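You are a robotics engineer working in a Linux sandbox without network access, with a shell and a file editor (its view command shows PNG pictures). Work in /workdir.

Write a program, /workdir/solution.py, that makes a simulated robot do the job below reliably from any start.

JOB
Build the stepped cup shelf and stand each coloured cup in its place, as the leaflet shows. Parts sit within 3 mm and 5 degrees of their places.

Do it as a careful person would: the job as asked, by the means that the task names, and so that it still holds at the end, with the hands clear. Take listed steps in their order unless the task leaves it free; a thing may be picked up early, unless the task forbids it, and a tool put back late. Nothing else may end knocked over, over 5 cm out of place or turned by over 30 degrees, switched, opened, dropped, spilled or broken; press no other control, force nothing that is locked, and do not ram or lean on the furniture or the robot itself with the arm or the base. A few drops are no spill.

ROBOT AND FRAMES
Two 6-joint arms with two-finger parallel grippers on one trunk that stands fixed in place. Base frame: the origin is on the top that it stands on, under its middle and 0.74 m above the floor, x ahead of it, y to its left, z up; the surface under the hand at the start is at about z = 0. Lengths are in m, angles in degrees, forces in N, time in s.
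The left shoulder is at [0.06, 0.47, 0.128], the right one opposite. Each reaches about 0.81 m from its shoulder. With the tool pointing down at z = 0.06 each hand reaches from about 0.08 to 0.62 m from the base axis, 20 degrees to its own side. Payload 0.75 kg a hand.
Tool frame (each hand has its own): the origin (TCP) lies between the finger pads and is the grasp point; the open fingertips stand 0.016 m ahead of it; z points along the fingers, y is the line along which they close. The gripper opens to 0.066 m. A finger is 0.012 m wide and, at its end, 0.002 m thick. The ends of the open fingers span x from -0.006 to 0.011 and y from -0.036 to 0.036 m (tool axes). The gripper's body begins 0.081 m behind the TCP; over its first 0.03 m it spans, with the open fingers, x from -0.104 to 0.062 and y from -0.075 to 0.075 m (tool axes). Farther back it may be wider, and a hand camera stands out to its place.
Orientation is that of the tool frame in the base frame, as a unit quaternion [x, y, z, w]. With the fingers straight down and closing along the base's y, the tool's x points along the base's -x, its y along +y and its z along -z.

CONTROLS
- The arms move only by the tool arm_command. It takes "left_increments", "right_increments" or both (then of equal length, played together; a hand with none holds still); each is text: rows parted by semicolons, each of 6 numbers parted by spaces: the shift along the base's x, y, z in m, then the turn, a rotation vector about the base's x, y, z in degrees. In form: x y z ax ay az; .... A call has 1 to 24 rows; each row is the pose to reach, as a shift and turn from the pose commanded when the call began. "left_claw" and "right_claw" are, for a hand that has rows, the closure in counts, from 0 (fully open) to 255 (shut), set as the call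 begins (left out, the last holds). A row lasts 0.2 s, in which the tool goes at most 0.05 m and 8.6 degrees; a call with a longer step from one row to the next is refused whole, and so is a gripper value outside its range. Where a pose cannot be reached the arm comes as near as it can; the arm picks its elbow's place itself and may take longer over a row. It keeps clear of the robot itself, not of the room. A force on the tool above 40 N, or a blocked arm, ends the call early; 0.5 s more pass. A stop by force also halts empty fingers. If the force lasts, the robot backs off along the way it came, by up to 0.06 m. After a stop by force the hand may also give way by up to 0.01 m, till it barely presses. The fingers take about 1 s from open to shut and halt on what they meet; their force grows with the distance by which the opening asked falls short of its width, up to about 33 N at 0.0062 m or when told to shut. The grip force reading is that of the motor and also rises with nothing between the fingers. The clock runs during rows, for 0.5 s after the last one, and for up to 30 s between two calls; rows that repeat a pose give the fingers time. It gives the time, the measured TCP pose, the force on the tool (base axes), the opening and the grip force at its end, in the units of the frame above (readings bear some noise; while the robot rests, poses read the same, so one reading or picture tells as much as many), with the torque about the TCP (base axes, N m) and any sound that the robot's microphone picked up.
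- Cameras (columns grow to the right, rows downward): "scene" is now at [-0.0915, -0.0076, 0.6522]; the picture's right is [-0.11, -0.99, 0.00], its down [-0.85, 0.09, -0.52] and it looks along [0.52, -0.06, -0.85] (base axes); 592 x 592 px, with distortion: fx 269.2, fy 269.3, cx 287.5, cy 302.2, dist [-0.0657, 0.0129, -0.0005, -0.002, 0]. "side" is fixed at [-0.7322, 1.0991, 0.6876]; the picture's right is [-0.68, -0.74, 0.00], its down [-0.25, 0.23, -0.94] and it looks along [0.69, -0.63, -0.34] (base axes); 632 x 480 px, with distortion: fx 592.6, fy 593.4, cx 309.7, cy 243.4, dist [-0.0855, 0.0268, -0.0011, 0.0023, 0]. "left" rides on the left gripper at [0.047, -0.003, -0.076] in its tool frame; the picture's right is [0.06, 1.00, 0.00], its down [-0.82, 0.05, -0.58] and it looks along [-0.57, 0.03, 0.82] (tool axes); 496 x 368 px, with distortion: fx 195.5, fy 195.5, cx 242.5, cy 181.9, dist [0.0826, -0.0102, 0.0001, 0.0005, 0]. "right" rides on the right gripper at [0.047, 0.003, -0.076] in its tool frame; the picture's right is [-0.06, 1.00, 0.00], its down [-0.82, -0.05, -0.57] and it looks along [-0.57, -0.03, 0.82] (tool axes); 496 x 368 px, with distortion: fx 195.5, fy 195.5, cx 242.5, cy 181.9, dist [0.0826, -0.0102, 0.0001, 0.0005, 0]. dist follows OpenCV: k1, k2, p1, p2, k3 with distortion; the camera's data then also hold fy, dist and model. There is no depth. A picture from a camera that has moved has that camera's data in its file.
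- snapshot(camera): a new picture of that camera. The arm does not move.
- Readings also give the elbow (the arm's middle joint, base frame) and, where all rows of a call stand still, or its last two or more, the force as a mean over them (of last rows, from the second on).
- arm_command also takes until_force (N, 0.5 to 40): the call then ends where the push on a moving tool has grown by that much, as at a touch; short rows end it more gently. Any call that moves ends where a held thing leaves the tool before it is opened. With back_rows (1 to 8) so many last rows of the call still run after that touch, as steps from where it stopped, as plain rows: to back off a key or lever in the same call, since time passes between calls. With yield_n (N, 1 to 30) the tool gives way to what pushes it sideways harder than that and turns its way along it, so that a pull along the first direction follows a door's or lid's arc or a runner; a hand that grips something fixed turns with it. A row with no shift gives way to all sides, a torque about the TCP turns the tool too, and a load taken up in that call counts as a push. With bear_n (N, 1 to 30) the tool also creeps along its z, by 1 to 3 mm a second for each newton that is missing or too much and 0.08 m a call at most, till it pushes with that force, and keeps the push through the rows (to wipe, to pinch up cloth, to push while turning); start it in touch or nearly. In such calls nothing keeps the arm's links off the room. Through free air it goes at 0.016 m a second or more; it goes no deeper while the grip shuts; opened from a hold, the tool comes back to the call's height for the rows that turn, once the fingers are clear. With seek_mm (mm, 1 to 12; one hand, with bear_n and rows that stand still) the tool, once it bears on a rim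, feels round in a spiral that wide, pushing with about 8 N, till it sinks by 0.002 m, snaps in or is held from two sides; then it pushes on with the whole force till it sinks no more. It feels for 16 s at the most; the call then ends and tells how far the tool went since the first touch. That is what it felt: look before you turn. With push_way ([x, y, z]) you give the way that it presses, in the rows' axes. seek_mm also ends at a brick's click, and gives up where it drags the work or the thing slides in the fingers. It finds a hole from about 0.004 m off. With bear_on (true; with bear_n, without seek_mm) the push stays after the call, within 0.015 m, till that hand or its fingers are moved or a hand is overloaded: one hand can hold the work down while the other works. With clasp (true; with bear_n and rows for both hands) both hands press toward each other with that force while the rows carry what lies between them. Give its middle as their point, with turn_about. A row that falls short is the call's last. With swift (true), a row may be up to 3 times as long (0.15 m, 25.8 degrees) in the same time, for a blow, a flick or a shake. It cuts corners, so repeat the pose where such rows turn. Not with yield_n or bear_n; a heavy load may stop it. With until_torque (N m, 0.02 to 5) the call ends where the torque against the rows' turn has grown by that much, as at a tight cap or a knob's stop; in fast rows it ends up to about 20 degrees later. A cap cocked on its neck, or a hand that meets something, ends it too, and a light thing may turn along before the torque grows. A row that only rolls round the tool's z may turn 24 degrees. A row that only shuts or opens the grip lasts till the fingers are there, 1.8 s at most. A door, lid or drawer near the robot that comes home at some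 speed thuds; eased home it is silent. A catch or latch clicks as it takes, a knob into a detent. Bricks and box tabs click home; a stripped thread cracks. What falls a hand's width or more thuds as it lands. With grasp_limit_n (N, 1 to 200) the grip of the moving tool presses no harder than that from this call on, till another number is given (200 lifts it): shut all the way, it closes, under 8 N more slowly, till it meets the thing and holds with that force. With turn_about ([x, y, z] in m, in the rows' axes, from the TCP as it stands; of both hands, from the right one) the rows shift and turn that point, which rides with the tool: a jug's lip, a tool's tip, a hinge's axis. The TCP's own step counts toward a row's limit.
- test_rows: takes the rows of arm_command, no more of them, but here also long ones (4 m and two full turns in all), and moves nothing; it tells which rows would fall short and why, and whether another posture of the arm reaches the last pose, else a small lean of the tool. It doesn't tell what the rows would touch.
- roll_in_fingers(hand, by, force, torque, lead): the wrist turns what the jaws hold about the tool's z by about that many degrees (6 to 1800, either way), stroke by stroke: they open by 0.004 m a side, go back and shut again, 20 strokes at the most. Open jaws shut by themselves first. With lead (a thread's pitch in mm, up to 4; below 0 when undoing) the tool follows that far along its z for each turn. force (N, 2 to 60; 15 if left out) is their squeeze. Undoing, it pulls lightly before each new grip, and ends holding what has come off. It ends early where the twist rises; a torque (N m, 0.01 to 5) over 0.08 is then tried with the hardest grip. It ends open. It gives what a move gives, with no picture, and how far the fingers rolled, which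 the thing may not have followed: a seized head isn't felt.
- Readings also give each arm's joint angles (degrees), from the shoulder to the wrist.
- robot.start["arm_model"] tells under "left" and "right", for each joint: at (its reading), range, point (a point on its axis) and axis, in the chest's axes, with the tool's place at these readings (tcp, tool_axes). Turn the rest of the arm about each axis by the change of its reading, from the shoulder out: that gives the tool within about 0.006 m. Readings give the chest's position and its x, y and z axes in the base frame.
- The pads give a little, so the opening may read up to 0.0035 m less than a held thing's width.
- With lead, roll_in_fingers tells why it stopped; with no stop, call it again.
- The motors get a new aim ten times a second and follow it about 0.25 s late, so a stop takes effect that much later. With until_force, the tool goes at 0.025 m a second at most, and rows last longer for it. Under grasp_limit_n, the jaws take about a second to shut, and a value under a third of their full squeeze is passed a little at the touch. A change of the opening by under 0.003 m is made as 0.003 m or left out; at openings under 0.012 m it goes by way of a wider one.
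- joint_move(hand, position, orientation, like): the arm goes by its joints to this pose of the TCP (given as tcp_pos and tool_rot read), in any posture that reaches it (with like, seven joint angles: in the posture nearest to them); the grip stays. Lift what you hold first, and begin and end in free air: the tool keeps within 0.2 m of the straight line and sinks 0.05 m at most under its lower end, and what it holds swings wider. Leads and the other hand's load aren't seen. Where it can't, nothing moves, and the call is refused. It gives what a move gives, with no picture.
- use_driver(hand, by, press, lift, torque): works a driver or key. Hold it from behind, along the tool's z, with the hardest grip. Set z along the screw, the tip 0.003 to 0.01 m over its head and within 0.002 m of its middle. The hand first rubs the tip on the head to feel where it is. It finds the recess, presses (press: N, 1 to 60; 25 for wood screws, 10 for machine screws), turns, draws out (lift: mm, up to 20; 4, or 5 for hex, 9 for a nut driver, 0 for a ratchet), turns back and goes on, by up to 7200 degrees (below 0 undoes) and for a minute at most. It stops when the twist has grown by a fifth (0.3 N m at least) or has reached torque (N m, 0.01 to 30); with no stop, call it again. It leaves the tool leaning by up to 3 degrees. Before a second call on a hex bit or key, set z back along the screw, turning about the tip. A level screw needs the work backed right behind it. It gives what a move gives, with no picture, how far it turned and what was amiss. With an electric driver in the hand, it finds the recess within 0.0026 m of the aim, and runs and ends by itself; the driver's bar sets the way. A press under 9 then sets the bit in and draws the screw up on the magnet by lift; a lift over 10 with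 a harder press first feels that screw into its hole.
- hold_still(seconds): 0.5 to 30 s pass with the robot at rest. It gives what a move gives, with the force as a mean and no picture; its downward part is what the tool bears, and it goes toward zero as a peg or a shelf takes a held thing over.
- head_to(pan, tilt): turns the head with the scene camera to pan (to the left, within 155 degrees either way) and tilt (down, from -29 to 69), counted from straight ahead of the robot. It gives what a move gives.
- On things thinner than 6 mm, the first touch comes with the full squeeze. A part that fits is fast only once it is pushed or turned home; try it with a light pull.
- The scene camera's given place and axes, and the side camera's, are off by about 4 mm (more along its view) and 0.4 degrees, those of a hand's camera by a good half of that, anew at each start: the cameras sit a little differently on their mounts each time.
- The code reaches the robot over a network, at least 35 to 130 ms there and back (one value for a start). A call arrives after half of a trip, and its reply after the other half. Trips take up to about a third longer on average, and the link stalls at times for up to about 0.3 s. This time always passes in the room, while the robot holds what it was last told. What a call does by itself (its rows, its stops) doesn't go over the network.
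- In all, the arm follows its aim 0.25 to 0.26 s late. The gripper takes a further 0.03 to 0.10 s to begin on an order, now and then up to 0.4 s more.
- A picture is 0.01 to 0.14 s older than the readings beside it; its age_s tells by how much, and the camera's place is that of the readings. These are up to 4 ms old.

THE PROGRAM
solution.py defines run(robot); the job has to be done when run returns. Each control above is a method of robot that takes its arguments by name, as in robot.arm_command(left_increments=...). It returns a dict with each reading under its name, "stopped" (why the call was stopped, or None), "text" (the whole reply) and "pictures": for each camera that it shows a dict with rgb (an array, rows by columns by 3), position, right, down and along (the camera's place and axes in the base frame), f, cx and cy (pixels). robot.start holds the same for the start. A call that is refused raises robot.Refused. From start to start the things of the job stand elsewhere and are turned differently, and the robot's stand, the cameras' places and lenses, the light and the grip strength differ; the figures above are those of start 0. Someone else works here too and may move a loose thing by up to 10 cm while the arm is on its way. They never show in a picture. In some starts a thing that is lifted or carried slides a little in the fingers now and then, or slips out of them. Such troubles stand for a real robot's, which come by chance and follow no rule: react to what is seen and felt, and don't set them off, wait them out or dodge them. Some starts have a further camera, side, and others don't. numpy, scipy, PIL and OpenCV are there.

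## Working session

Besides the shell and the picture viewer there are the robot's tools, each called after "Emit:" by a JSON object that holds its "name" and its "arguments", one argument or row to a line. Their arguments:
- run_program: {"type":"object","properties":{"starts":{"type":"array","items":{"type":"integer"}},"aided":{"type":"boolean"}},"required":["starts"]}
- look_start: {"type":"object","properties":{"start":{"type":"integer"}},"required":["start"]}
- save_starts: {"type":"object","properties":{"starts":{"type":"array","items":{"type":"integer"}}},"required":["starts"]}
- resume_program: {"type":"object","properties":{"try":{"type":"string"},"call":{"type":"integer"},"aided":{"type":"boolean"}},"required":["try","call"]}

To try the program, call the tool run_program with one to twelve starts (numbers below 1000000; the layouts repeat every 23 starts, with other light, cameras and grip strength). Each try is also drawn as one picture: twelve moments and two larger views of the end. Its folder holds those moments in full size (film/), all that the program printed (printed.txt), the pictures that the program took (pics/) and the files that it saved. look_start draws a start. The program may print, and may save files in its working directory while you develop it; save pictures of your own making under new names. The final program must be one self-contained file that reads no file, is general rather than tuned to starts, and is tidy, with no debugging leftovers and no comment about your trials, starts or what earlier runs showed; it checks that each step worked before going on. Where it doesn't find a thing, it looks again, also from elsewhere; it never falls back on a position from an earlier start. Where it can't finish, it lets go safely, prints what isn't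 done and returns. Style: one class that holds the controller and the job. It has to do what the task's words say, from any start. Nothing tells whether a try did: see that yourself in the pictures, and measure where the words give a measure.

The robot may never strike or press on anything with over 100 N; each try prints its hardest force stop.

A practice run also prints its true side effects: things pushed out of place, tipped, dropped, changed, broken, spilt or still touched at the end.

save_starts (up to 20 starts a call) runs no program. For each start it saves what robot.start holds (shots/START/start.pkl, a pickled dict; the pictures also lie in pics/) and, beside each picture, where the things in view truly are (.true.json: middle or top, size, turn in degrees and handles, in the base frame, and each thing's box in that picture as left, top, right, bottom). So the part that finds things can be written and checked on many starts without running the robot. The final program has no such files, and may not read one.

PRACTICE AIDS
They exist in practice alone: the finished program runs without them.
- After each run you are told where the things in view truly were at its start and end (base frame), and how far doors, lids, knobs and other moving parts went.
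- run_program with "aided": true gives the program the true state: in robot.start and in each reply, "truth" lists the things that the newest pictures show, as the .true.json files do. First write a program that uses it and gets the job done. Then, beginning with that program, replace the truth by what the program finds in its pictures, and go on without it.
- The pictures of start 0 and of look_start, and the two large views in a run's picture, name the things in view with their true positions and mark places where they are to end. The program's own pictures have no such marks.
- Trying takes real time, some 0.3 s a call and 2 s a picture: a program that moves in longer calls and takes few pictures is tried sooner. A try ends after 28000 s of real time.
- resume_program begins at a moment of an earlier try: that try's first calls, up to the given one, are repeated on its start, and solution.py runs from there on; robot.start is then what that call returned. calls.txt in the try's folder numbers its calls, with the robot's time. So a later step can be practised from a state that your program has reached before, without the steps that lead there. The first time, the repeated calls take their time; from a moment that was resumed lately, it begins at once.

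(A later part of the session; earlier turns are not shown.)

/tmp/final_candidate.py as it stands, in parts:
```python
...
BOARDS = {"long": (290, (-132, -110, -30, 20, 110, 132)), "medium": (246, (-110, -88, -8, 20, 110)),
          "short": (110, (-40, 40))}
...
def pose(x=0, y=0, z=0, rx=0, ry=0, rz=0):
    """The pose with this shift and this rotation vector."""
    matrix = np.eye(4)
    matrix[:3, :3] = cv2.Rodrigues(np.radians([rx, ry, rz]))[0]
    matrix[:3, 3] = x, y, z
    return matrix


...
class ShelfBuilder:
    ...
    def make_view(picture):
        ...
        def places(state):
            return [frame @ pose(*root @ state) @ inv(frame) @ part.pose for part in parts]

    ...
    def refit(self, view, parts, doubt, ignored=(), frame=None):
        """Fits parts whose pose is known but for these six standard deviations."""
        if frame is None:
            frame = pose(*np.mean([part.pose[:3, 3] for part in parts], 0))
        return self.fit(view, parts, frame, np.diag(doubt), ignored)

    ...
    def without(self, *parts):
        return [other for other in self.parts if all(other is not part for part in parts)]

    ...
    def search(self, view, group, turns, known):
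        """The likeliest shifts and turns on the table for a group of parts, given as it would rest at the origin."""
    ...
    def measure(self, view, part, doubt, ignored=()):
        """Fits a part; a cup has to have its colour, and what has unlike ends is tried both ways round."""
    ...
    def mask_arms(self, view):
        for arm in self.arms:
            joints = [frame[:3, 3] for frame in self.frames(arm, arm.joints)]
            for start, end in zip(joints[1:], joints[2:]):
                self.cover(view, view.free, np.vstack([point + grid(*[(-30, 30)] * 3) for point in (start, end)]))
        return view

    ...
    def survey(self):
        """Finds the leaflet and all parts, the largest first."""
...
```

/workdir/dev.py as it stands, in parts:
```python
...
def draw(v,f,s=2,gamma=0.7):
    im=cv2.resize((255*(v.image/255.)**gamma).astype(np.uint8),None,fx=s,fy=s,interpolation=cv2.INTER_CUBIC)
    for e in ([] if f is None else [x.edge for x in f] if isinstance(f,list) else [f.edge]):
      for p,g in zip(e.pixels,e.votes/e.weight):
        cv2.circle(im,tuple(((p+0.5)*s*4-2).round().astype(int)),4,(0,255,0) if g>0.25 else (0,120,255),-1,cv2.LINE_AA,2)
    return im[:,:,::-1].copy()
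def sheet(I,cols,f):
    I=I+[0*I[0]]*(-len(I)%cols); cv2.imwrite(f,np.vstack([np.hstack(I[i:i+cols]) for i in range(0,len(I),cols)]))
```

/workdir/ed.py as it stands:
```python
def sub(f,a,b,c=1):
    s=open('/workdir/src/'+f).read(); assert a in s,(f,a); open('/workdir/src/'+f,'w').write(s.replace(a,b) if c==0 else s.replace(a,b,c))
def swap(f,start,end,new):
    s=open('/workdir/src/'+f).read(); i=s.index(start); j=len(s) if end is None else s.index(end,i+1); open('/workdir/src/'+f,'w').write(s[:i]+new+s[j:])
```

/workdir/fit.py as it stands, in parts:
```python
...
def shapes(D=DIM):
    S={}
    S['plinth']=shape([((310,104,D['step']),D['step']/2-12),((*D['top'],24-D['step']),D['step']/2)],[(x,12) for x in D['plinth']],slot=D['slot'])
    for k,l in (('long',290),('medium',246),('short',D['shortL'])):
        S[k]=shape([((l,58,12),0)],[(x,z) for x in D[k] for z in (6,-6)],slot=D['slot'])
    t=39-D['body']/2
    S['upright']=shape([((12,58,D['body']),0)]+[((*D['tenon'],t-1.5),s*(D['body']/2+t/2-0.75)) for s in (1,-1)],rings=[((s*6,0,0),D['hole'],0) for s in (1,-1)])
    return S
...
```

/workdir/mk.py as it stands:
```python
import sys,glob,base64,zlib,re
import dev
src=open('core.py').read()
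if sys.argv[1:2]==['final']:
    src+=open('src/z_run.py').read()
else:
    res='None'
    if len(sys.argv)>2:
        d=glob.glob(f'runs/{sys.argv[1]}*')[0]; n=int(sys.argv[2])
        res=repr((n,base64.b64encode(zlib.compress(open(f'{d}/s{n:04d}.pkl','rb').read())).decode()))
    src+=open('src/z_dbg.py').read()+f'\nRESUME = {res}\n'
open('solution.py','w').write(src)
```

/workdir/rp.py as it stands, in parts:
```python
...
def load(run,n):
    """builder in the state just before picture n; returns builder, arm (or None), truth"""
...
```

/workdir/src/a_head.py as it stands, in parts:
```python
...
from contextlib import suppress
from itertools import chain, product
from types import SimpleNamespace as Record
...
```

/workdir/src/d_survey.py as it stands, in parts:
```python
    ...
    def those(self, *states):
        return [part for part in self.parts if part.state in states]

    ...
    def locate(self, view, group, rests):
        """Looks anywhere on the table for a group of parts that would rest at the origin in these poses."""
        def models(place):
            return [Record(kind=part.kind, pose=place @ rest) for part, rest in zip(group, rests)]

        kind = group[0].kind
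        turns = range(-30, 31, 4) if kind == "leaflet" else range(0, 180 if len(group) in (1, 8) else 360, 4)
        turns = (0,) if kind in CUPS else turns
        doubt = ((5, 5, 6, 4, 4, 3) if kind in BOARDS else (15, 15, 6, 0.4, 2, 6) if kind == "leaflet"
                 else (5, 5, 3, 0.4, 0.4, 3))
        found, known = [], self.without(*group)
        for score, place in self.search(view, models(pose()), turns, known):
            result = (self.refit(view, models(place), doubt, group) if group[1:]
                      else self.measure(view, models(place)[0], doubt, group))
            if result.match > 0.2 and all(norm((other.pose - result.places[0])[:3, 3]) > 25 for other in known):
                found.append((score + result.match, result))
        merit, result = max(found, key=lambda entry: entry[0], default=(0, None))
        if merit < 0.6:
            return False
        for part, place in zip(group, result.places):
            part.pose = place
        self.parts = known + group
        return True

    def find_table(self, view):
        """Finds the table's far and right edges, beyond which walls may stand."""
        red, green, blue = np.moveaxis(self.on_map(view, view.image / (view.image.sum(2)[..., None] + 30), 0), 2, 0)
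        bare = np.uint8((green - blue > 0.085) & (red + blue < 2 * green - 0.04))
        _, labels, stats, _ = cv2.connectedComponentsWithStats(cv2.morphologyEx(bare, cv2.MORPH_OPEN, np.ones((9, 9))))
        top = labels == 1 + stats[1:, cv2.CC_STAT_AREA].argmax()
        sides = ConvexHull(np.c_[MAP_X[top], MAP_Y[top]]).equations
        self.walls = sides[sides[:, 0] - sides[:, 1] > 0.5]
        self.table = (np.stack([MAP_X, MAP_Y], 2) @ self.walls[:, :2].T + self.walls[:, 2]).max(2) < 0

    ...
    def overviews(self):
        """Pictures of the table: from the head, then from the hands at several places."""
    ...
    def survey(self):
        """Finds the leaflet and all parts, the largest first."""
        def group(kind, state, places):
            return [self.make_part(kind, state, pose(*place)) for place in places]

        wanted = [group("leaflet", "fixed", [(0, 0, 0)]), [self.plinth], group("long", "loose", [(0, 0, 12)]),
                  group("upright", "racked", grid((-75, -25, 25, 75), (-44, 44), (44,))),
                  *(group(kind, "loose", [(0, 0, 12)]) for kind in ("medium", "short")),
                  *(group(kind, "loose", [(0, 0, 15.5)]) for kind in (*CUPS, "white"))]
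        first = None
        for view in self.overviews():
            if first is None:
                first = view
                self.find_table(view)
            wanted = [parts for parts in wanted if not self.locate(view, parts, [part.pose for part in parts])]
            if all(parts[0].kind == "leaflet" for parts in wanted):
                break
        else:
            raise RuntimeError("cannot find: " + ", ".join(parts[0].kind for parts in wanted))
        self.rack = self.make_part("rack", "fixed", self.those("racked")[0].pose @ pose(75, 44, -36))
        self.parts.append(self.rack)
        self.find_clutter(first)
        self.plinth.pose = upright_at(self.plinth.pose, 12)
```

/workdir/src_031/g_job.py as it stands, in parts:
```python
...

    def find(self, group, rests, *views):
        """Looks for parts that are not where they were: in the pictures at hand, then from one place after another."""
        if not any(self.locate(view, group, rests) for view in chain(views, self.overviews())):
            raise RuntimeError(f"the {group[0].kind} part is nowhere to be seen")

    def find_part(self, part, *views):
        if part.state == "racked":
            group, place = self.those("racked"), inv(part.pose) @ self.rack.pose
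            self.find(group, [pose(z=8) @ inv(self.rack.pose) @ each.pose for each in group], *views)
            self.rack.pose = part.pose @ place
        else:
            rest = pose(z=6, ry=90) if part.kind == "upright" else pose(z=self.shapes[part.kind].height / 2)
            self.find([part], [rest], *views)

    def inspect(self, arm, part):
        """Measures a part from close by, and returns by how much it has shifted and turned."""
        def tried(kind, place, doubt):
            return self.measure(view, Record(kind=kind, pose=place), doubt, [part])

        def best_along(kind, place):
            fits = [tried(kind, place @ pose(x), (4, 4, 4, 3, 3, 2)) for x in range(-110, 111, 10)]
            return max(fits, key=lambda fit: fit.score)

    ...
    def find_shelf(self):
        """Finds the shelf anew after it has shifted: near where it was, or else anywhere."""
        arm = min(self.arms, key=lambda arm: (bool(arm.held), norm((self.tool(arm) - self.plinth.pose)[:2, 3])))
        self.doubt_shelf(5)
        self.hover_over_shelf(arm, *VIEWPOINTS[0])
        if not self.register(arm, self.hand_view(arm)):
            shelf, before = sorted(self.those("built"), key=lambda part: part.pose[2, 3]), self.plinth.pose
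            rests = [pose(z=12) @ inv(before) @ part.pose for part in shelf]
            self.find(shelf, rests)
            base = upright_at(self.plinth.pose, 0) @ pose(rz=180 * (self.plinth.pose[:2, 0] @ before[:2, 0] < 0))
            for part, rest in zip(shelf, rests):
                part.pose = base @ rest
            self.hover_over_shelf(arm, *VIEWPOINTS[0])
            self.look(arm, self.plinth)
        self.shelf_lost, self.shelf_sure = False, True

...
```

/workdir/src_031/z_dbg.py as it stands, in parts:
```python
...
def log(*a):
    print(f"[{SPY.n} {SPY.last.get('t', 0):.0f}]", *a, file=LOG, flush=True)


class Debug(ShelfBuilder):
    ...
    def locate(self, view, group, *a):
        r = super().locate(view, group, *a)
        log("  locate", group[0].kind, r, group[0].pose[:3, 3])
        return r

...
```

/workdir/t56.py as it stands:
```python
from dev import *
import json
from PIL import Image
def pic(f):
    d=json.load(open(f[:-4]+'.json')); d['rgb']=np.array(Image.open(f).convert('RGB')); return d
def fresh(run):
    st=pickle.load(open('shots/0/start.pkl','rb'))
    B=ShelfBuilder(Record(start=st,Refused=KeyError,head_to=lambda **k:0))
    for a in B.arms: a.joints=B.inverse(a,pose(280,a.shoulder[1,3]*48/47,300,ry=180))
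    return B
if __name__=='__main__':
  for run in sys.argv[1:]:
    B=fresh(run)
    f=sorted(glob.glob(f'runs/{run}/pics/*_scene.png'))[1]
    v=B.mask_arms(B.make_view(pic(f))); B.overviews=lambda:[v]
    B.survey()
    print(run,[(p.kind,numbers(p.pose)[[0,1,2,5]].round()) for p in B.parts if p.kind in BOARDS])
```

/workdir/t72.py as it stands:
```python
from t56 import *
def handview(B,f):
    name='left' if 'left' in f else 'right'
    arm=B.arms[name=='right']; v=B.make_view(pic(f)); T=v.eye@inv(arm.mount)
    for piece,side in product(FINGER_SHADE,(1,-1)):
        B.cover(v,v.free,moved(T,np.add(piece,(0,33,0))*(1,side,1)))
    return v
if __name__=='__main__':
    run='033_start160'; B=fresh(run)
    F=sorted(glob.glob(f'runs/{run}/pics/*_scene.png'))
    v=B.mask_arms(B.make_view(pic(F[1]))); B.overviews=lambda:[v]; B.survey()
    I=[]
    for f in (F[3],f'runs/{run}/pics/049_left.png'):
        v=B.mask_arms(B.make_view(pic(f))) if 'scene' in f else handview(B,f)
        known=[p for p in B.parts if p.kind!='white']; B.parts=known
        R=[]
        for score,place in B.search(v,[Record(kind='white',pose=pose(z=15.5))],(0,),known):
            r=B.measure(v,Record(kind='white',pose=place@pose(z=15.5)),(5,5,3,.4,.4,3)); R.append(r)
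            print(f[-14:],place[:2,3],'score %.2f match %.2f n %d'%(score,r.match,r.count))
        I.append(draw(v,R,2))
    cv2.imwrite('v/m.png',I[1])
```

```bash
cd /workdir && export OMP_NUM_THREADS=1 OPENBLAS_NUM_THREADS=1 && cat > t75.py <<'E'
from t72 import *
I=[]
for run in ('033_start151','033_start158','033_start159','033_start160'):
    B=fresh(run)
    F=sorted(glob.glob(f'runs/{run}/pics/*_scene.png'))
    vs=[B.mask_arms(B.make_view(pic(f))) for f in F[-3:]]; B.overviews=lambda:vs; B.survey()
    H=sorted(f for f in glob.glob(f'runs/{run}/pics/*.png') if 'scene' not in f)[-12:]
    for i,f in enumerate(F[-3:]+H):
        v=vs[i] if i<3 else handview(B,f); o=[]
        for part in [p for p in B.parts if p.kind in BOARDS]:
            known=B.without(part); c=[]
            for score,place in B.search(v,[Record(kind=part.kind,pose=pose(z=6))],range(0,180,4),known):
                r=B.measure(v,Record(kind=part.kind,pose=place@pose(z=6)),(5,5,6,4,4,3),[part])
                if r.match>0.2 and all(norm((other.pose - r.places[0])[:3, 3]) > 25 for other in known): c.append((score+r.match,score,r))
            if c:
                m,s,r=max(c,key=lambda x:x[0]); d=norm((r.places[0]-part.pose)[:2,3])
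                if m>0.6:
                    o.append('%s%s d%.0f s%.2f m%.2f n%.0f'%('*' if d>60 else '',part.kind[0],d,s,r.match,r.count))
                    if d>150 and i>2: I.append(draw(v,r,1))
        print(run[-3:],i,' | '.join(o))
sheet(I,3,'v/m.png')
E
python3 t75.py
```

```text
151 0 l d3 s0.82 m0.64 n86 | m d7 s0.81 m0.61 n104 | s d2 s0.82 m0.41 n46
151 1 l d3 s0.84 m0.62 n137 | m d2 s0.36 m0.58 n51 | s d3 s0.84 m0.43 n53
151 2 l d10 s0.83 m0.60 n82 | m d13 s0.80 m0.63 n91 | s d7 s0.82 m0.38 n44
151 3 
151 4 m d30 s0.55 m0.21 n26
151 5 *l d66 s0.53 m0.31 n52 | *m d167 s0.58 m0.34 n32 | *s d176 s0.57 m0.45 n20
151 6 l d51 s0.62 m0.47 n83 | m d50 s0.66 m0.40 n40 | s d38 s0.70 m0.49 n39
151 7 s d37 s0.58 m0.43 n53
151 8 
151 9 l d19 s0.35 m0.47 n117 | m d6 s0.81 m0.67 n98 | s d20 s0.57 m0.45 n108
151 10 l d14 s0.78 m0.54 n197 | m d8 s0.54 m0.54 n160 | s d16 s0.61 m0.48 n64
151 11 l d13 s0.65 m0.57 n206 | *m d216 s0.22 m0.56 n108 | s d14 s0.80 m0.42 n63
151 12 s d14 s0.87 m0.48 n114
151 13 
151 14 m d5 s0.46 m0.51 n146
158 0 l d2 s0.86 m0.67 n98 | m d7 s0.80 m0.61 n49 | s d4 s0.84 m0.42 n28
158 1 l d4 s0.86 m0.66 n113 | m d8 s0.80 m0.62 n111 | s d8 s0.85 m0.55 n35
158 2 l d3 s0.86 m0.70 n92 | m d3 s0.78 m0.64 n36 | s d4 s0.83 m0.44 n27
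158 3 
158 4 m d9 s0.54 m0.29 n38
158 5 l d58 s0.77 m0.52 n49 | *m d495 s0.55 m0.54 n31 | *s d251 s0.54 m0.47 n25
158 6 l d37 s0.84 m0.65 n98 | *m d478 s0.49 m0.50 n66 | s d47 s0.74 m0.41 n45
158 7 l d46 s0.77 m0.42 n131 | *m d454 s0.46 m0.50 n83 | *s d211 s0.48 m0.49 n61
158 8 
158 9 *l d411 s0.40 m0.33 n43 | m d40 s0.88 m0.59 n86 | *s d267 s0.52 m0.46 n27
158 10 l d20 s0.41 m0.57 n162 | m d41 s0.53 m0.60 n154 | s d30 s0.66 m0.60 n79
158 11 l d25 s0.63 m0.59 n133 | *m d468 s0.32 m0.35 n48 | s d36 s0.83 m0.58 n85
158 12 l d16 s0.52 m0.58 n108 | s d28 s0.70 m0.43 n84
158 13 
158 14 m d26 s0.75 m0.58 n112 | *s d273 s0.39 m0.44 n33
159 0 l d4 s0.82 m0.51 n66 | m d5 s0.79 m0.61 n46 | s d2 s0.82 m0.61 n55
159 1 l d6 s0.81 m0.50 n88 | m d5 s0.81 m0.71 n73 | s d3 s0.83 m0.64 n57
159 2 l d2 s0.80 m0.52 n67 | m d5 s0.80 m0.56 n43 | s d2 s0.81 m0.60 n56
159 3 
159 4 l d15 s0.51 m0.27 n54 | m d41 s0.63 m0.26 n49 | *s d541 s0.44 m0.23 n28
159 5 s d31 s0.81 m0.51 n50
159 6 l d41 s0.54 m0.49 n68 | *m d76 s0.58 m0.41 n48 | s d21 s0.85 m0.51 n52
159 7 s d16 s0.60 m0.69 n73
159 8 
159 9 l d25 s0.33 m0.47 n138 | m d26 s0.85 m0.59 n109 | *s d516 s0.40 m0.30 n40
159 10 l d14 s0.52 m0.65 n112 | m d31 s0.83 m0.49 n146 | *s d656 s0.47 m0.45 n41
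159 11 l d26 s0.63 m0.73 n162 | s d25 s0.52 m0.57 n38
159 12 l d26 s0.58 m0.50 n116 | s d25 s0.54 m0.49 n46
159 13 l d21 s0.57 m0.46 n141 | *m d170 s0.28 m0.38 n50 | s d39 s0.30 m0.59 n61
159 14 l d23 s0.31 m0.47 n114 | m d23 s0.77 m0.44 n128 | *s d532 s0.36 m0.36 n37
160 0 l d3 s0.86 m0.66 n97 | m d5 s0.75 m0.62 n49 | s d5 s0.77 m0.54 n45
160 1 l d1 s0.87 m0.67 n118 | *m d135 s0.29 m0.54 n84 | s d1 s0.79 m0.62 n58
160 2 l d5 s0.85 m0.59 n95 | m d9 s0.75 m0.54 n42 | s d8 s0.76 m0.60 n35
160 3 
160 4 *m d174 s0.33 m0.33 n24 | s d47 s0.66 m0.45 n22
160 5 l d16 s0.76 m0.67 n45 | m d36 s0.66 m0.30 n33
160 6 l d19 s0.79 m0.74 n95 | m d34 s0.67 m0.32 n31 | s d15 s0.69 m0.44 n33
160 7 l d28 s0.63 m0.72 n138 | *m d457 s0.24 m0.63 n66 | *s d363 s0.33 m0.61 n60
160 8 
160 9 l d15 s0.26 m0.58 n118
160 10 l d23 s0.51 m0.35 n153 | *m d131 s0.43 m0.29 n137 | s d47 s0.69 m0.53 n77
160 11 l d47 s0.53 m0.64 n111 | *m d382 s0.36 m0.39 n87 | *s d123 s0.63 m0.38 n93
160 12 l d29 s0.42 m0.53 n91
160 13 
160 14 m d28 s0.76 m0.65 n160 | s d21 s0.79 m0.57 n80
```

View /workdir/v/m.png

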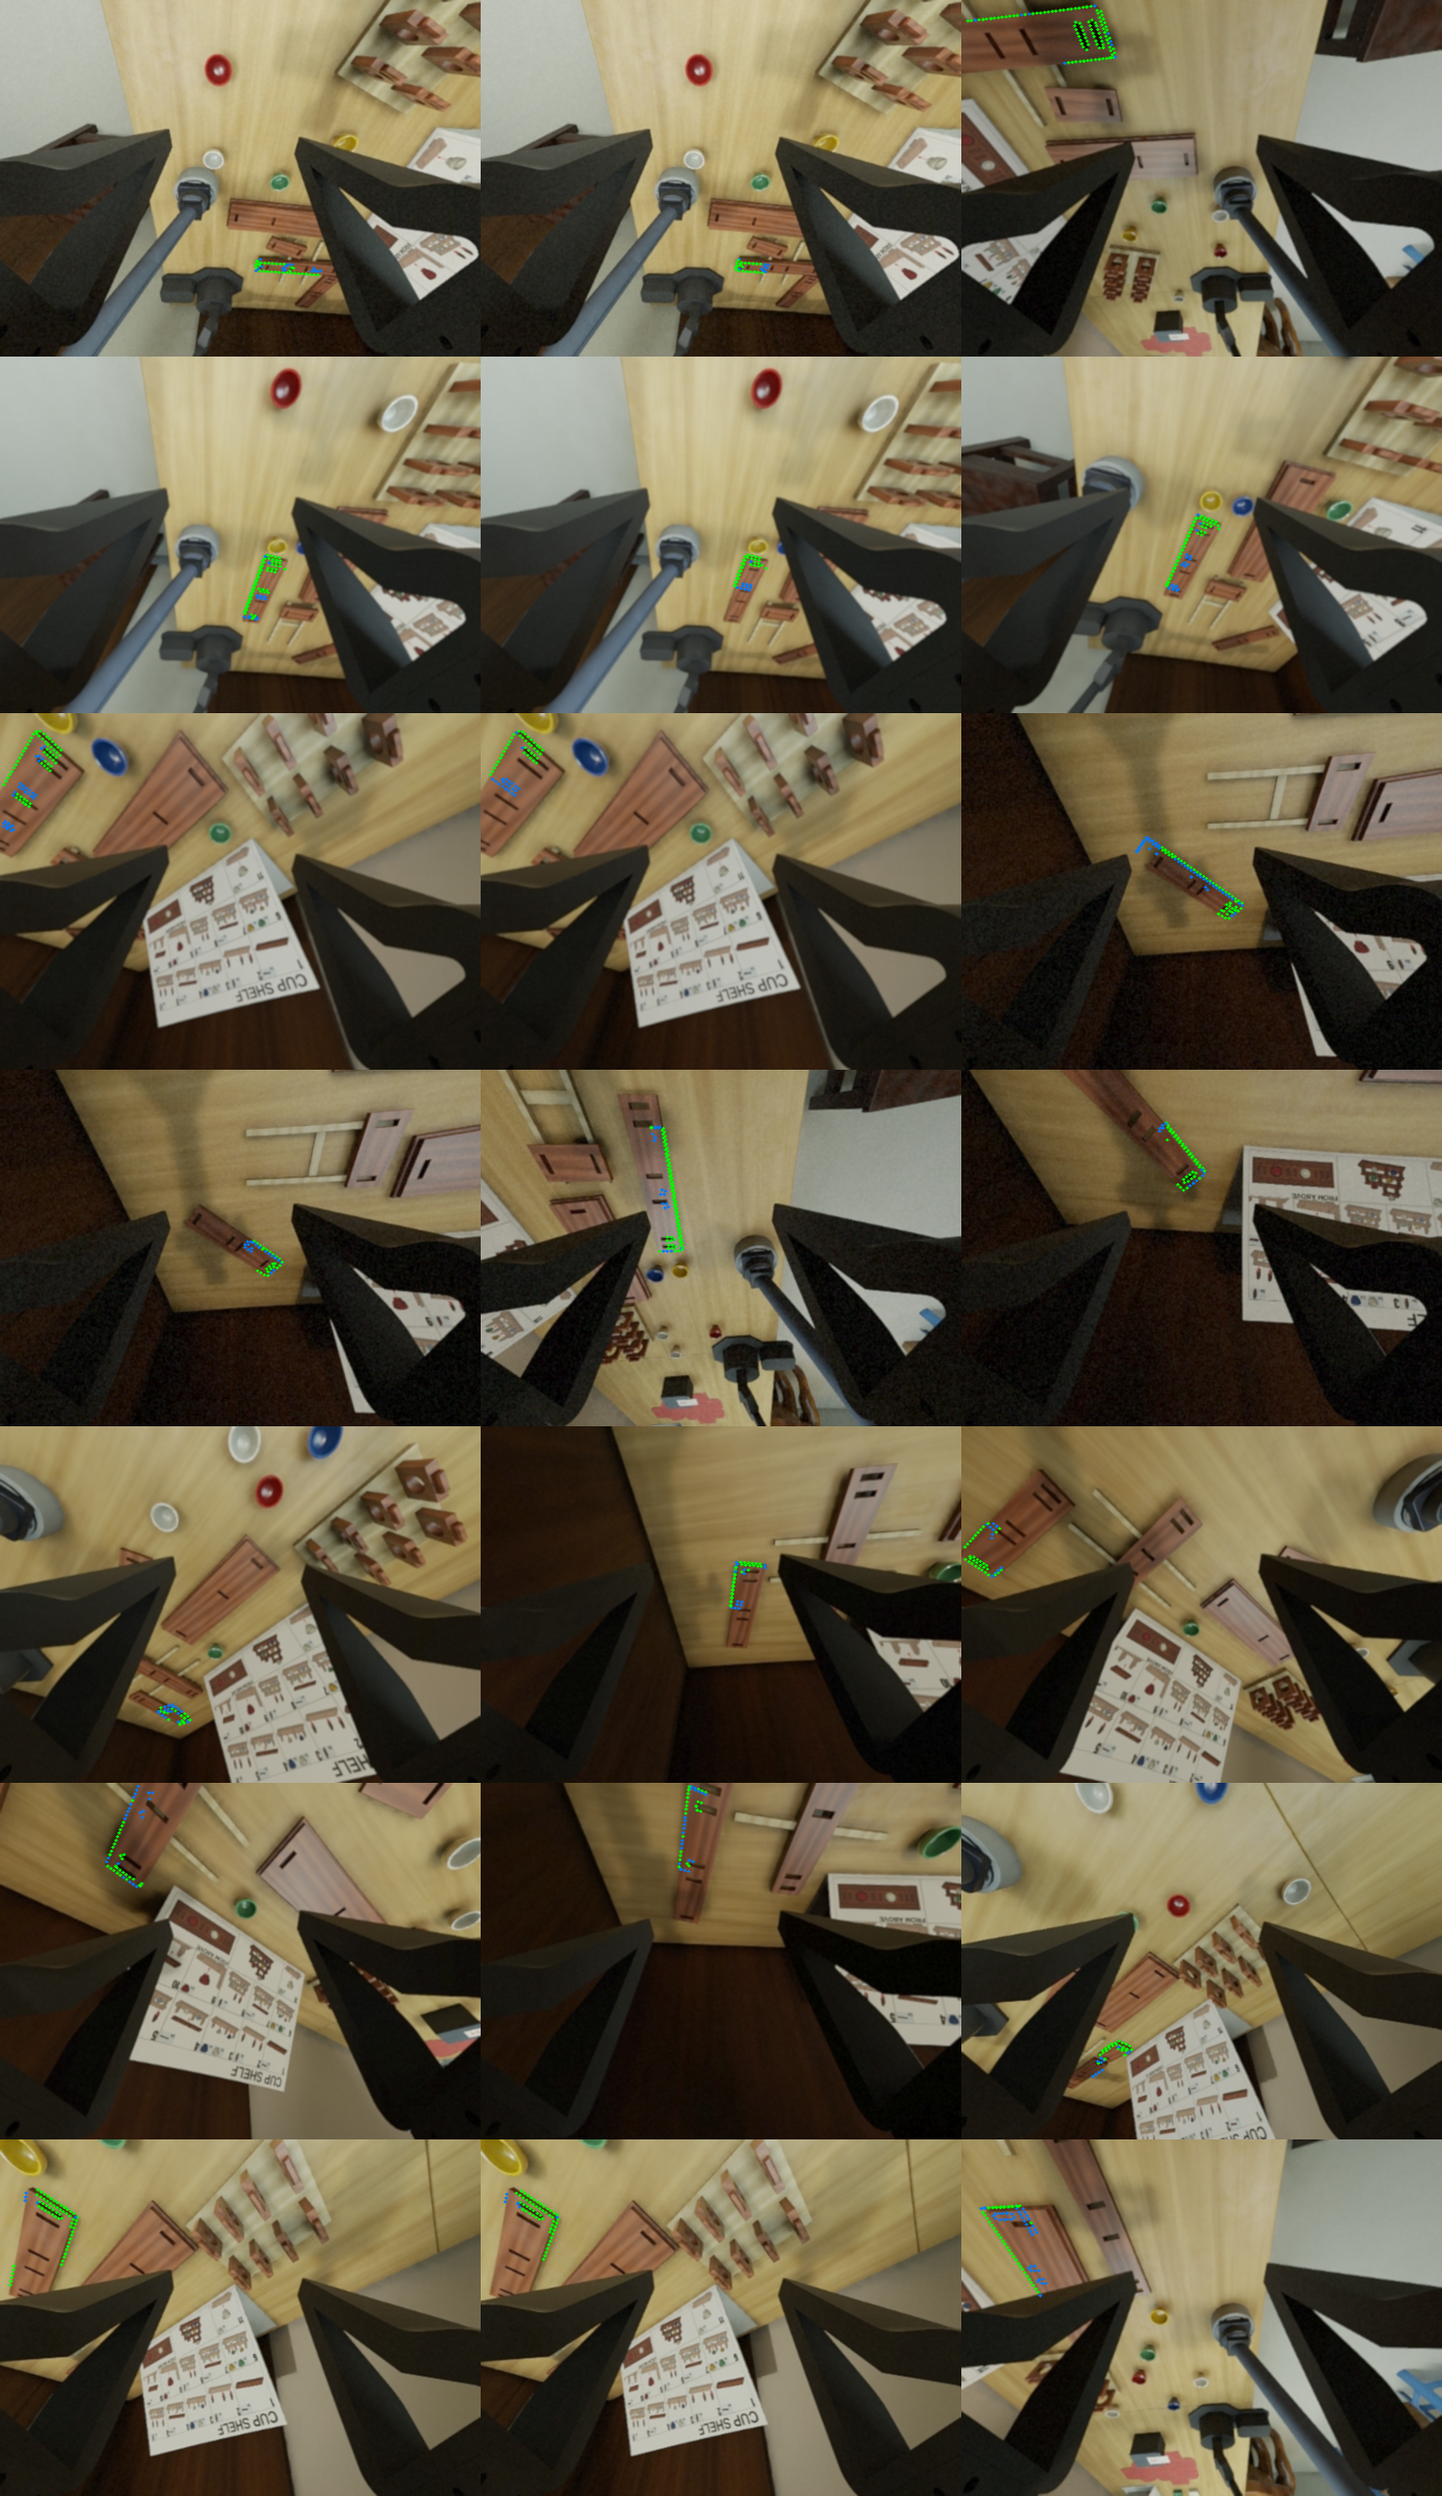

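```bash
cd /workdir && cat runs/02[5-9]*/log.txt runs/030*/log.txt 2>/dev/null | grep TROUBLE | sed 's/^\[[^]]*\] //' | cut -c1-90 | sort | uniq -c | sort -rn | head -30; ls -d runs/02[5-9]* runs/030* | wc -l; for f in runs/02[5-9]*/log.txt runs/030*/log.txt; do awk -v f=$f '/calibrate/{c=1} c&&/locate/{print f, $0}' $f; done | cut -c1-120 | head -60
```

```text
      6 TROUBLE the medium part lies otherwise than planned
      5 TROUBLE the shelf is not where it was
      3 TROUBLE the right arm has stopped short: stopped in row 6 (right hand): the held thing lef
      3 TROUBLE the blue part has moved
      2 TROUBLE the medium part has moved
      2 TROUBLE the long part lies otherwise than planned
      2 TROUBLE the long part has moved
      2 TROUBLE the green part has moved
      2 TROUBLE a finger came down on something beside the green part
      1 TROUBLE the yellow part has turned too far in the fingers
      1 TROUBLE the white part lies otherwise than planned
      1 TROUBLE the white part has moved
      1 TROUBLE the upright part has moved
      1 TROUBLE the short part has moved
      1 TROUBLE the right arm has stopped short: stopped in row 8 (right hand): the held thing lef
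      1 TROUBLE the right arm has stopped short: stopped in row 4 (right hand): the held thing lef
      1 TROUBLE the red part has moved
      1 TROUBLE the medium part does not go home
      1 TROUBLE the long and the medium board have been taken for each other
      1 TROUBLE the left arm has stopped short: stopped in row 8 (left hand): the held thing left 
      1 TROUBLE the left arm has stopped short: stopped in row 6 (left hand): the held thing left 
      1 TROUBLE the left arm has stopped short: stopped in row 1 (left hand): the force on the too
      1 TROUBLE the fingers have missed the long part
      1 TROUBLE the fingers have missed the green part
      1 TROUBLE in recover the right arm has stopped short: stopped in row 4 (right hand): the hel
      1 TROUBLE a finger came down on something beside the red part
      1 TROUBLE a finger came down on something beside the blue part
63
runs/025_start19/log.txt [61 161]   locate plinth True [(0.82, 0.54)] [266.9  75.3  11.3]
runs/026_start48/log.txt [695 1423]   locate medium True [(0.44, 0.46), (0.43, 0.46)] [ 214.8 -581.9    5.3]
runs/026_start49/log.txt [640 766]   locate green True [(0.63, 0.75)] [244.7 374.3  15.1]
runs/026_start52/log.txt [63 179]   locate white False [] [216.3 127.7  15.7]
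runs/026_start52/log.txt [66 189]   locate white True [(0.71, 0.39)] [260.8  85.8  15. ]
runs/026_start52/log.txt [102 278]   locate plinth True [(0.79, 0.55)] [148.2  15.4  12.2]
runs/026_start53/log.txt [53 122]   locate long True [(0.33, 0.66), (0.33, 0.66), (0.28, 0.34)] [ 157.1 -244.8    6. ]
runs/026_start53/log.txt [162 367]   locate plinth True [(0.81, 0.51)] [191.7  31.1  13.3]
runs/026_start54/log.txt [80 226]   locate plinth True [(0.77, 0.52), (0.77, 0.51)] [248.4  62.9  13.3]
runs/026_start56/log.txt [87 243]   locate plinth True [(0.82, 0.57)] [367.1 -65.4  11.5]
runs/026_start56/log.txt [169 463]   locate upright True [(0.34, 0.6), (0.25, 0.3)] [413.3 157.5  42.9]
runs/026_start58/log.txt [445 767]   locate medium True [(0.46, 0.61)] [ 220.2 -679.2    4.2]
runs/027_start59/log.txt [64 172]   locate plinth True [(0.79, 0.52), (0.78, 0.52)] [178.7  16.1  12.3]
runs/027_start60/log.txt [62 170]   locate plinth True [(0.88, 0.59)] [254.9  23.2   9.6]
runs/027_start65/log.txt [61 161]   locate plinth True [(0.8, 0.59)] [267.   65.8  10.5]
runs/027_start68/log.txt [149 334]   locate short True [(0.78, 0.59)] [ 467.3 -321.8    5.8]
runs/029_start112/log.txt [47 98]   locate long True [ 145.7 -159.1    5.4]
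runs/029_start113/log.txt [72 193]   locate plinth True [298.9 104.5  12. ]
runs/029_start115/log.txt [165 363]   locate blue True [ 81.3 116.   14.4]
runs/029_start121/log.txt [78 212]   locate plinth True [157.   20.3  11. ]
runs/029_start121/log.txt [224 515]   locate blue True [277.6 337.5  15.1]
runs/029_start122/log.txt [254 568]   locate blue True [232.3 243.1  13.9]
runs/030_start123/log.txt [94 247]   locate plinth True [262.5  73.8  11.7]
runs/030_start123/log.txt [152 424]   locate red True [319.6 121.   13.1]
runs/030_start128/log.txt [28 97]   locate green True [213.6  90.4  14.6]
runs/030_start128/log.txt [69 190]   locate plinth True [177.9  15.1  12.6]
runs/030_start129/log.txt [61 167]   locate plinth True [255.2  23.7  10.9]
runs/030_start134/log.txt [59 163]   locate plinth True [248.8  66.4  12. ]
```

```bash
cd /workdir && export OMP_NUM_THREADS=1 OPENBLAS_NUM_THREADS=1 && cat > e1.py <<'E'
from ed import *
sub('a_head.py','from itertools import chain, product','from itertools import chain, product, tee')
sub('d_survey.py','''        """Looks anywhere on the table for a group of parts that would rest at the origin in these poses."""''',
'''        """The matches on the table for a group of parts that would rest at the origin in these poses."""''')
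swap('d_survey.py','        found, known = [], self.without(*group)\n','    def find_table','''        known = self.without(*group)
        for score, place in self.search(view, models(pose()), turns, known):
            result = (self.refit(view, models(place), doubt, group) if group[1:]
                      else self.measure(view, models(place)[0], doubt, group))
            if result.match > 0.2 and all(norm((other.pose - result.places[0])[:3, 3]) > 25 for other in known):
                yield Record(merit=score + result.match, places=result.places)

    def find(self, group, rests, views):
        """Looks through pictures till one shows the group of parts clearly; failing that, a fair match will do."""
        best = Record(merit=0.6, places=None)
        for view in views:
            best = max([best, *self.locate(view, group, rests)], key=lambda match: match.merit)
            # One board looks much like the end of another.
            if best.merit > (1.1 if group[0].kind in BOARDS else 0.8):
                break
        if best.places is None:
            raise RuntimeError(f"the {group[0].kind} part is nowhere to be seen")
        for part, place in zip(group, best.places):
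            part.pose = place
        self.parts = self.without(*group) + group

''')
swap('d_survey.py','        first = None\n','        self.rack = self.make_part','''        views = tee(self.overviews(), len(wanted) + 1)
        first = next(views[-1])
        self.find_table(first)
        for parts, pictures in zip(wanted, views):
            self.find(parts, [part.pose for part in parts], pictures)
''')
swap('g_job.py','    def find(self, group, rests, *views):','    def inspect','''    def find_part(self, part, *views):
        """Looks for a part that is not where it was: in the pictures at hand, then from one place after another."""
        views = chain(views, self.overviews())
        if part.state == "racked":
            group, place = self.those("racked"), inv(part.pose) @ self.rack.pose
            self.find(group, [pose(z=8) @ inv(self.rack.pose) @ each.pose for each in group], views)
            self.rack.pose = part.pose @ place
        else:
            rest = pose(z=6, ry=90) if part.kind == "upright" else pose(z=self.shapes[part.kind].height / 2)
            self.find([part], [rest], views)

''')
sub('g_job.py','            self.find(shelf, rests)\n','            self.find(shelf, rests, self.overviews())\n')
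sub('z_dbg.py','''        r = super().locate(view, group, *a)
        log("  locate", group[0].kind, r, group[0].pose[:3, 3])
        return r''','''        r = list(super().locate(view, group, *a))
        log("  locate", group[0].kind, *("%.2f %s" % (m.merit, m.places[0][:3, 3]) for m in r))
        return r''')
E
python3 e1.py && cat > t76.py <<'E'
from t72 import *
runs=sorted(glob.glob('runs/0[23]*'))
runs=[r for r in runs if int(r[5:8])>=26][int(sys.argv[1])::2]
out=[]
for d in runs:
    run=d[5:]; B=fresh(run)
    F=sorted(glob.glob(f'runs/{run}/pics/*_scene.png'))
    if len(F)<2: continue
    F=F[-3:] if run[:3]=='033' else F[1:2]
    B.overviews=lambda:(B.mask_arms(B.make_view(pic(f))) for f in F)
    loc=B.locate
    def locate(view,group,rests):
        r=list(loc(view,group,rests)); out.append((group[0].kind,max([0]+[m.merit for m in r]),run)); return r
    B.locate=locate
    try: B.survey()
    except RuntimeError as e: print(run,e)
pickle.dump(out,open(f'/tmp/st{sys.argv[1]}.pkl','wb'))
E
(timeout 560 python3 t76.py 0 & timeout 560 python3 t76.py 1; wait); python3 - <<'E'
import pickle
R=sum((pickle.load(open(f'/tmp/st{i}.pkl','rb')) for i in (0,1)),[])
for k in dict.fromkeys(r[0] for r in R):
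    t=sorted((float(m),run[-3:]) for kk,m,run in R if kk==k); print(k,len(t),' '.join('%.2f(%s)'%x for x in t[:7]),'med %.2f'%t[len(t)//2][0])
E
```

```text
032_start151 the white part is nowhere to be seen
leaflet 88 1.20(102) 1.20(144) 1.22(156) 1.23(t50) 1.23(131) 1.23(t46) 1.23(147) med 1.28
plinth 88 1.30(154) 1.32(131) 1.34(t46) 1.34(109) 1.35(108) 1.37(t62) 1.38(123) med 1.44
long 88 1.21(t50) 1.22(119) 1.23(176) 1.24(130) 1.25(107) 1.26(107) 1.27(125) med 1.43
upright 88 0.92(121) 0.99(143) 0.99(t55) 1.00(112) 1.00(t53) 1.01(t61) 1.01(t51) med 1.09
medium 88 1.13(t53) 1.16(t51) 1.18(112) 1.19(145) 1.20(155) 1.20(107) 1.22(122) med 1.37
short 88 1.15(120) 1.15(150) 1.17(148) 1.17(143) 1.20(t51) 1.22(111) 1.22(t58) med 1.32
blue 88 0.87(111) 0.90(123) 0.91(t54) 0.92(134) 0.93(147) 0.94(125) 0.94(t67) med 1.09
red 88 0.86(121) 0.87(t48) 0.87(125) 0.88(144) 0.89(t48) 0.90(148) 0.91(133) med 1.02
green 88 0.85(121) 0.90(t52) 0.92(123) 0.93(113) 0.94(t50) 0.95(144) 0.95(106) med 1.12
yellow 88 0.80(159) 0.83(t50) 0.84(142) 0.86(119) 0.90(111) 0.93(157) 0.94(121) med 1.02
white 177 0.00(151) 0.00(151) 0.76(107) 0.76(157) 0.78(111) 0.80(107) 0.80(106) med 1.03
```

```bash
cd /workdir && python3 mk.py final && rm -rf src_034 && cp -r src src_034 && awk 'length>120' solution.py | head; wc -l solution.py; sed -n '/def locate/,/def find_table/p;/def scene_view/,/the arms$/p' solution.py
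```

```text
1404 solution.py
    def locate(self, view, group, rests):
        """The matches on the table for a group of parts that would rest at the origin in these poses."""
        def models(place):
            return [Record(kind=part.kind, pose=place @ rest) for part, rest in zip(group, rests)]

        kind = group[0].kind
        turns = range(-30, 31, 4) if kind == "leaflet" else range(0, 180 if len(group) in (1, 8) else 360, 4)
        turns = (0,) if kind in CUPS else turns
        doubt = ((5, 5, 6, 4, 4, 3) if kind in BOARDS else (15, 15, 6, 0.4, 2, 6) if kind == "leaflet"
                 else (5, 5, 3, 0.4, 0.4, 3))
        known = self.without(*group)
        for score, place in self.search(view, models(pose()), turns, known):
            result = (self.refit(view, models(place), doubt, group) if group[1:]
                      else self.measure(view, models(place)[0], doubt, group))
            if result.match > 0.2 and all(norm((other.pose - result.places[0])[:3, 3]) > 25 for other in known):
                yield Record(merit=score + result.match, places=result.places)

    def find(self, group, rests, views):
        """Looks through pictures till one shows the group of parts clearly; failing that, a fair match will do."""
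        best = Record(merit=0.6, places=None)
        for view in views:
            best = max([best, *self.locate(view, group, rests)], key=lambda match: match.merit)
            # One board looks much like the end of another.
            if best.merit > (1.1 if group[0].kind in BOARDS else 0.8):
                break
        if best.places is None:
            raise RuntimeError(f"the {group[0].kind} part is nowhere to be seen")
        for part, place in zip(group, best.places):
            part.pose = place
        self.parts = self.without(*group) + group

    def find_table(self, view):
    def scene_view(self, pan):
        """A picture from the head, with the arms out of the way and masked."""
        self.robot.head_to(pan=pan, tilt=55)
        for arm in self.arms:
            self.park(arm)
        return self.mask_arms(self.make_view(self.robot.snapshot(camera="scene")["pictures"]["scene"]))

    def mask_arms(self, view):
        for arm in self.arms:
            joints = [frame[:3, 3] for frame in self.frames(arm, arm.joints)]
            for start, end in zip(joints[1:], joints[2:]):
                self.cover(view, view.free, np.vstack([point + grid(*[(-30, 30)] * 3) for point in (start, end)]))
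        return view

    def overviews(self):
        """Pictures of the table: from the head, then from the hands at several places."""
        yield from map(self.scene_view, PANS)
        for arm, (x, aside, lean) in product(self.arms, LOOKOUTS):
            y = aside * np.sign(arm.shoulder[1, 3])
            outward = np.degrees(np.arctan2(y - arm.shoulder[1, 3], x - arm.shoulder[0, 3]))
            self.travel(arm, pose(x, y, 310, rz=outward) @ pose(ry=180 - lean))
            yield self.look(arm)

    def survey(self):
        """Finds the leaflet and all parts, the largest first."""
        def group(kind, state, places):
            return [self.make_part(kind, state, pose(*place)) for place in places]

        wanted = [group("leaflet", "fixed", [(0, 0, 0)]), [self.plinth], group("long", "loose", [(0, 0, 12)]),
                  group("upright", "racked", grid((-75, -25, 25, 75), (-44, 44), (44,))),
                  *(group(kind, "loose", [(0, 0, 12)]) for kind in ("medium", "short")),
                  *(group(kind, "loose", [(0, 0, 15.5)]) for kind in (*CUPS, "white"))]
        views = tee(self.overviews(), len(wanted) + 1)
        first = next(views[-1])
        self.find_table(first)
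        for parts, pictures in zip(wanted, views):
            self.find(parts, [part.pose for part in parts], pictures)
        self.rack = self.make_part("rack", "fixed", self.those("racked")[0].pose @ pose(75, 44, -36))
        self.parts.append(self.rack)
        self.find_clutter(first)
        self.plinth.pose = upright_at(self.plinth.pose, 12)

    # ------------------------------------------------------------------ the arms
```

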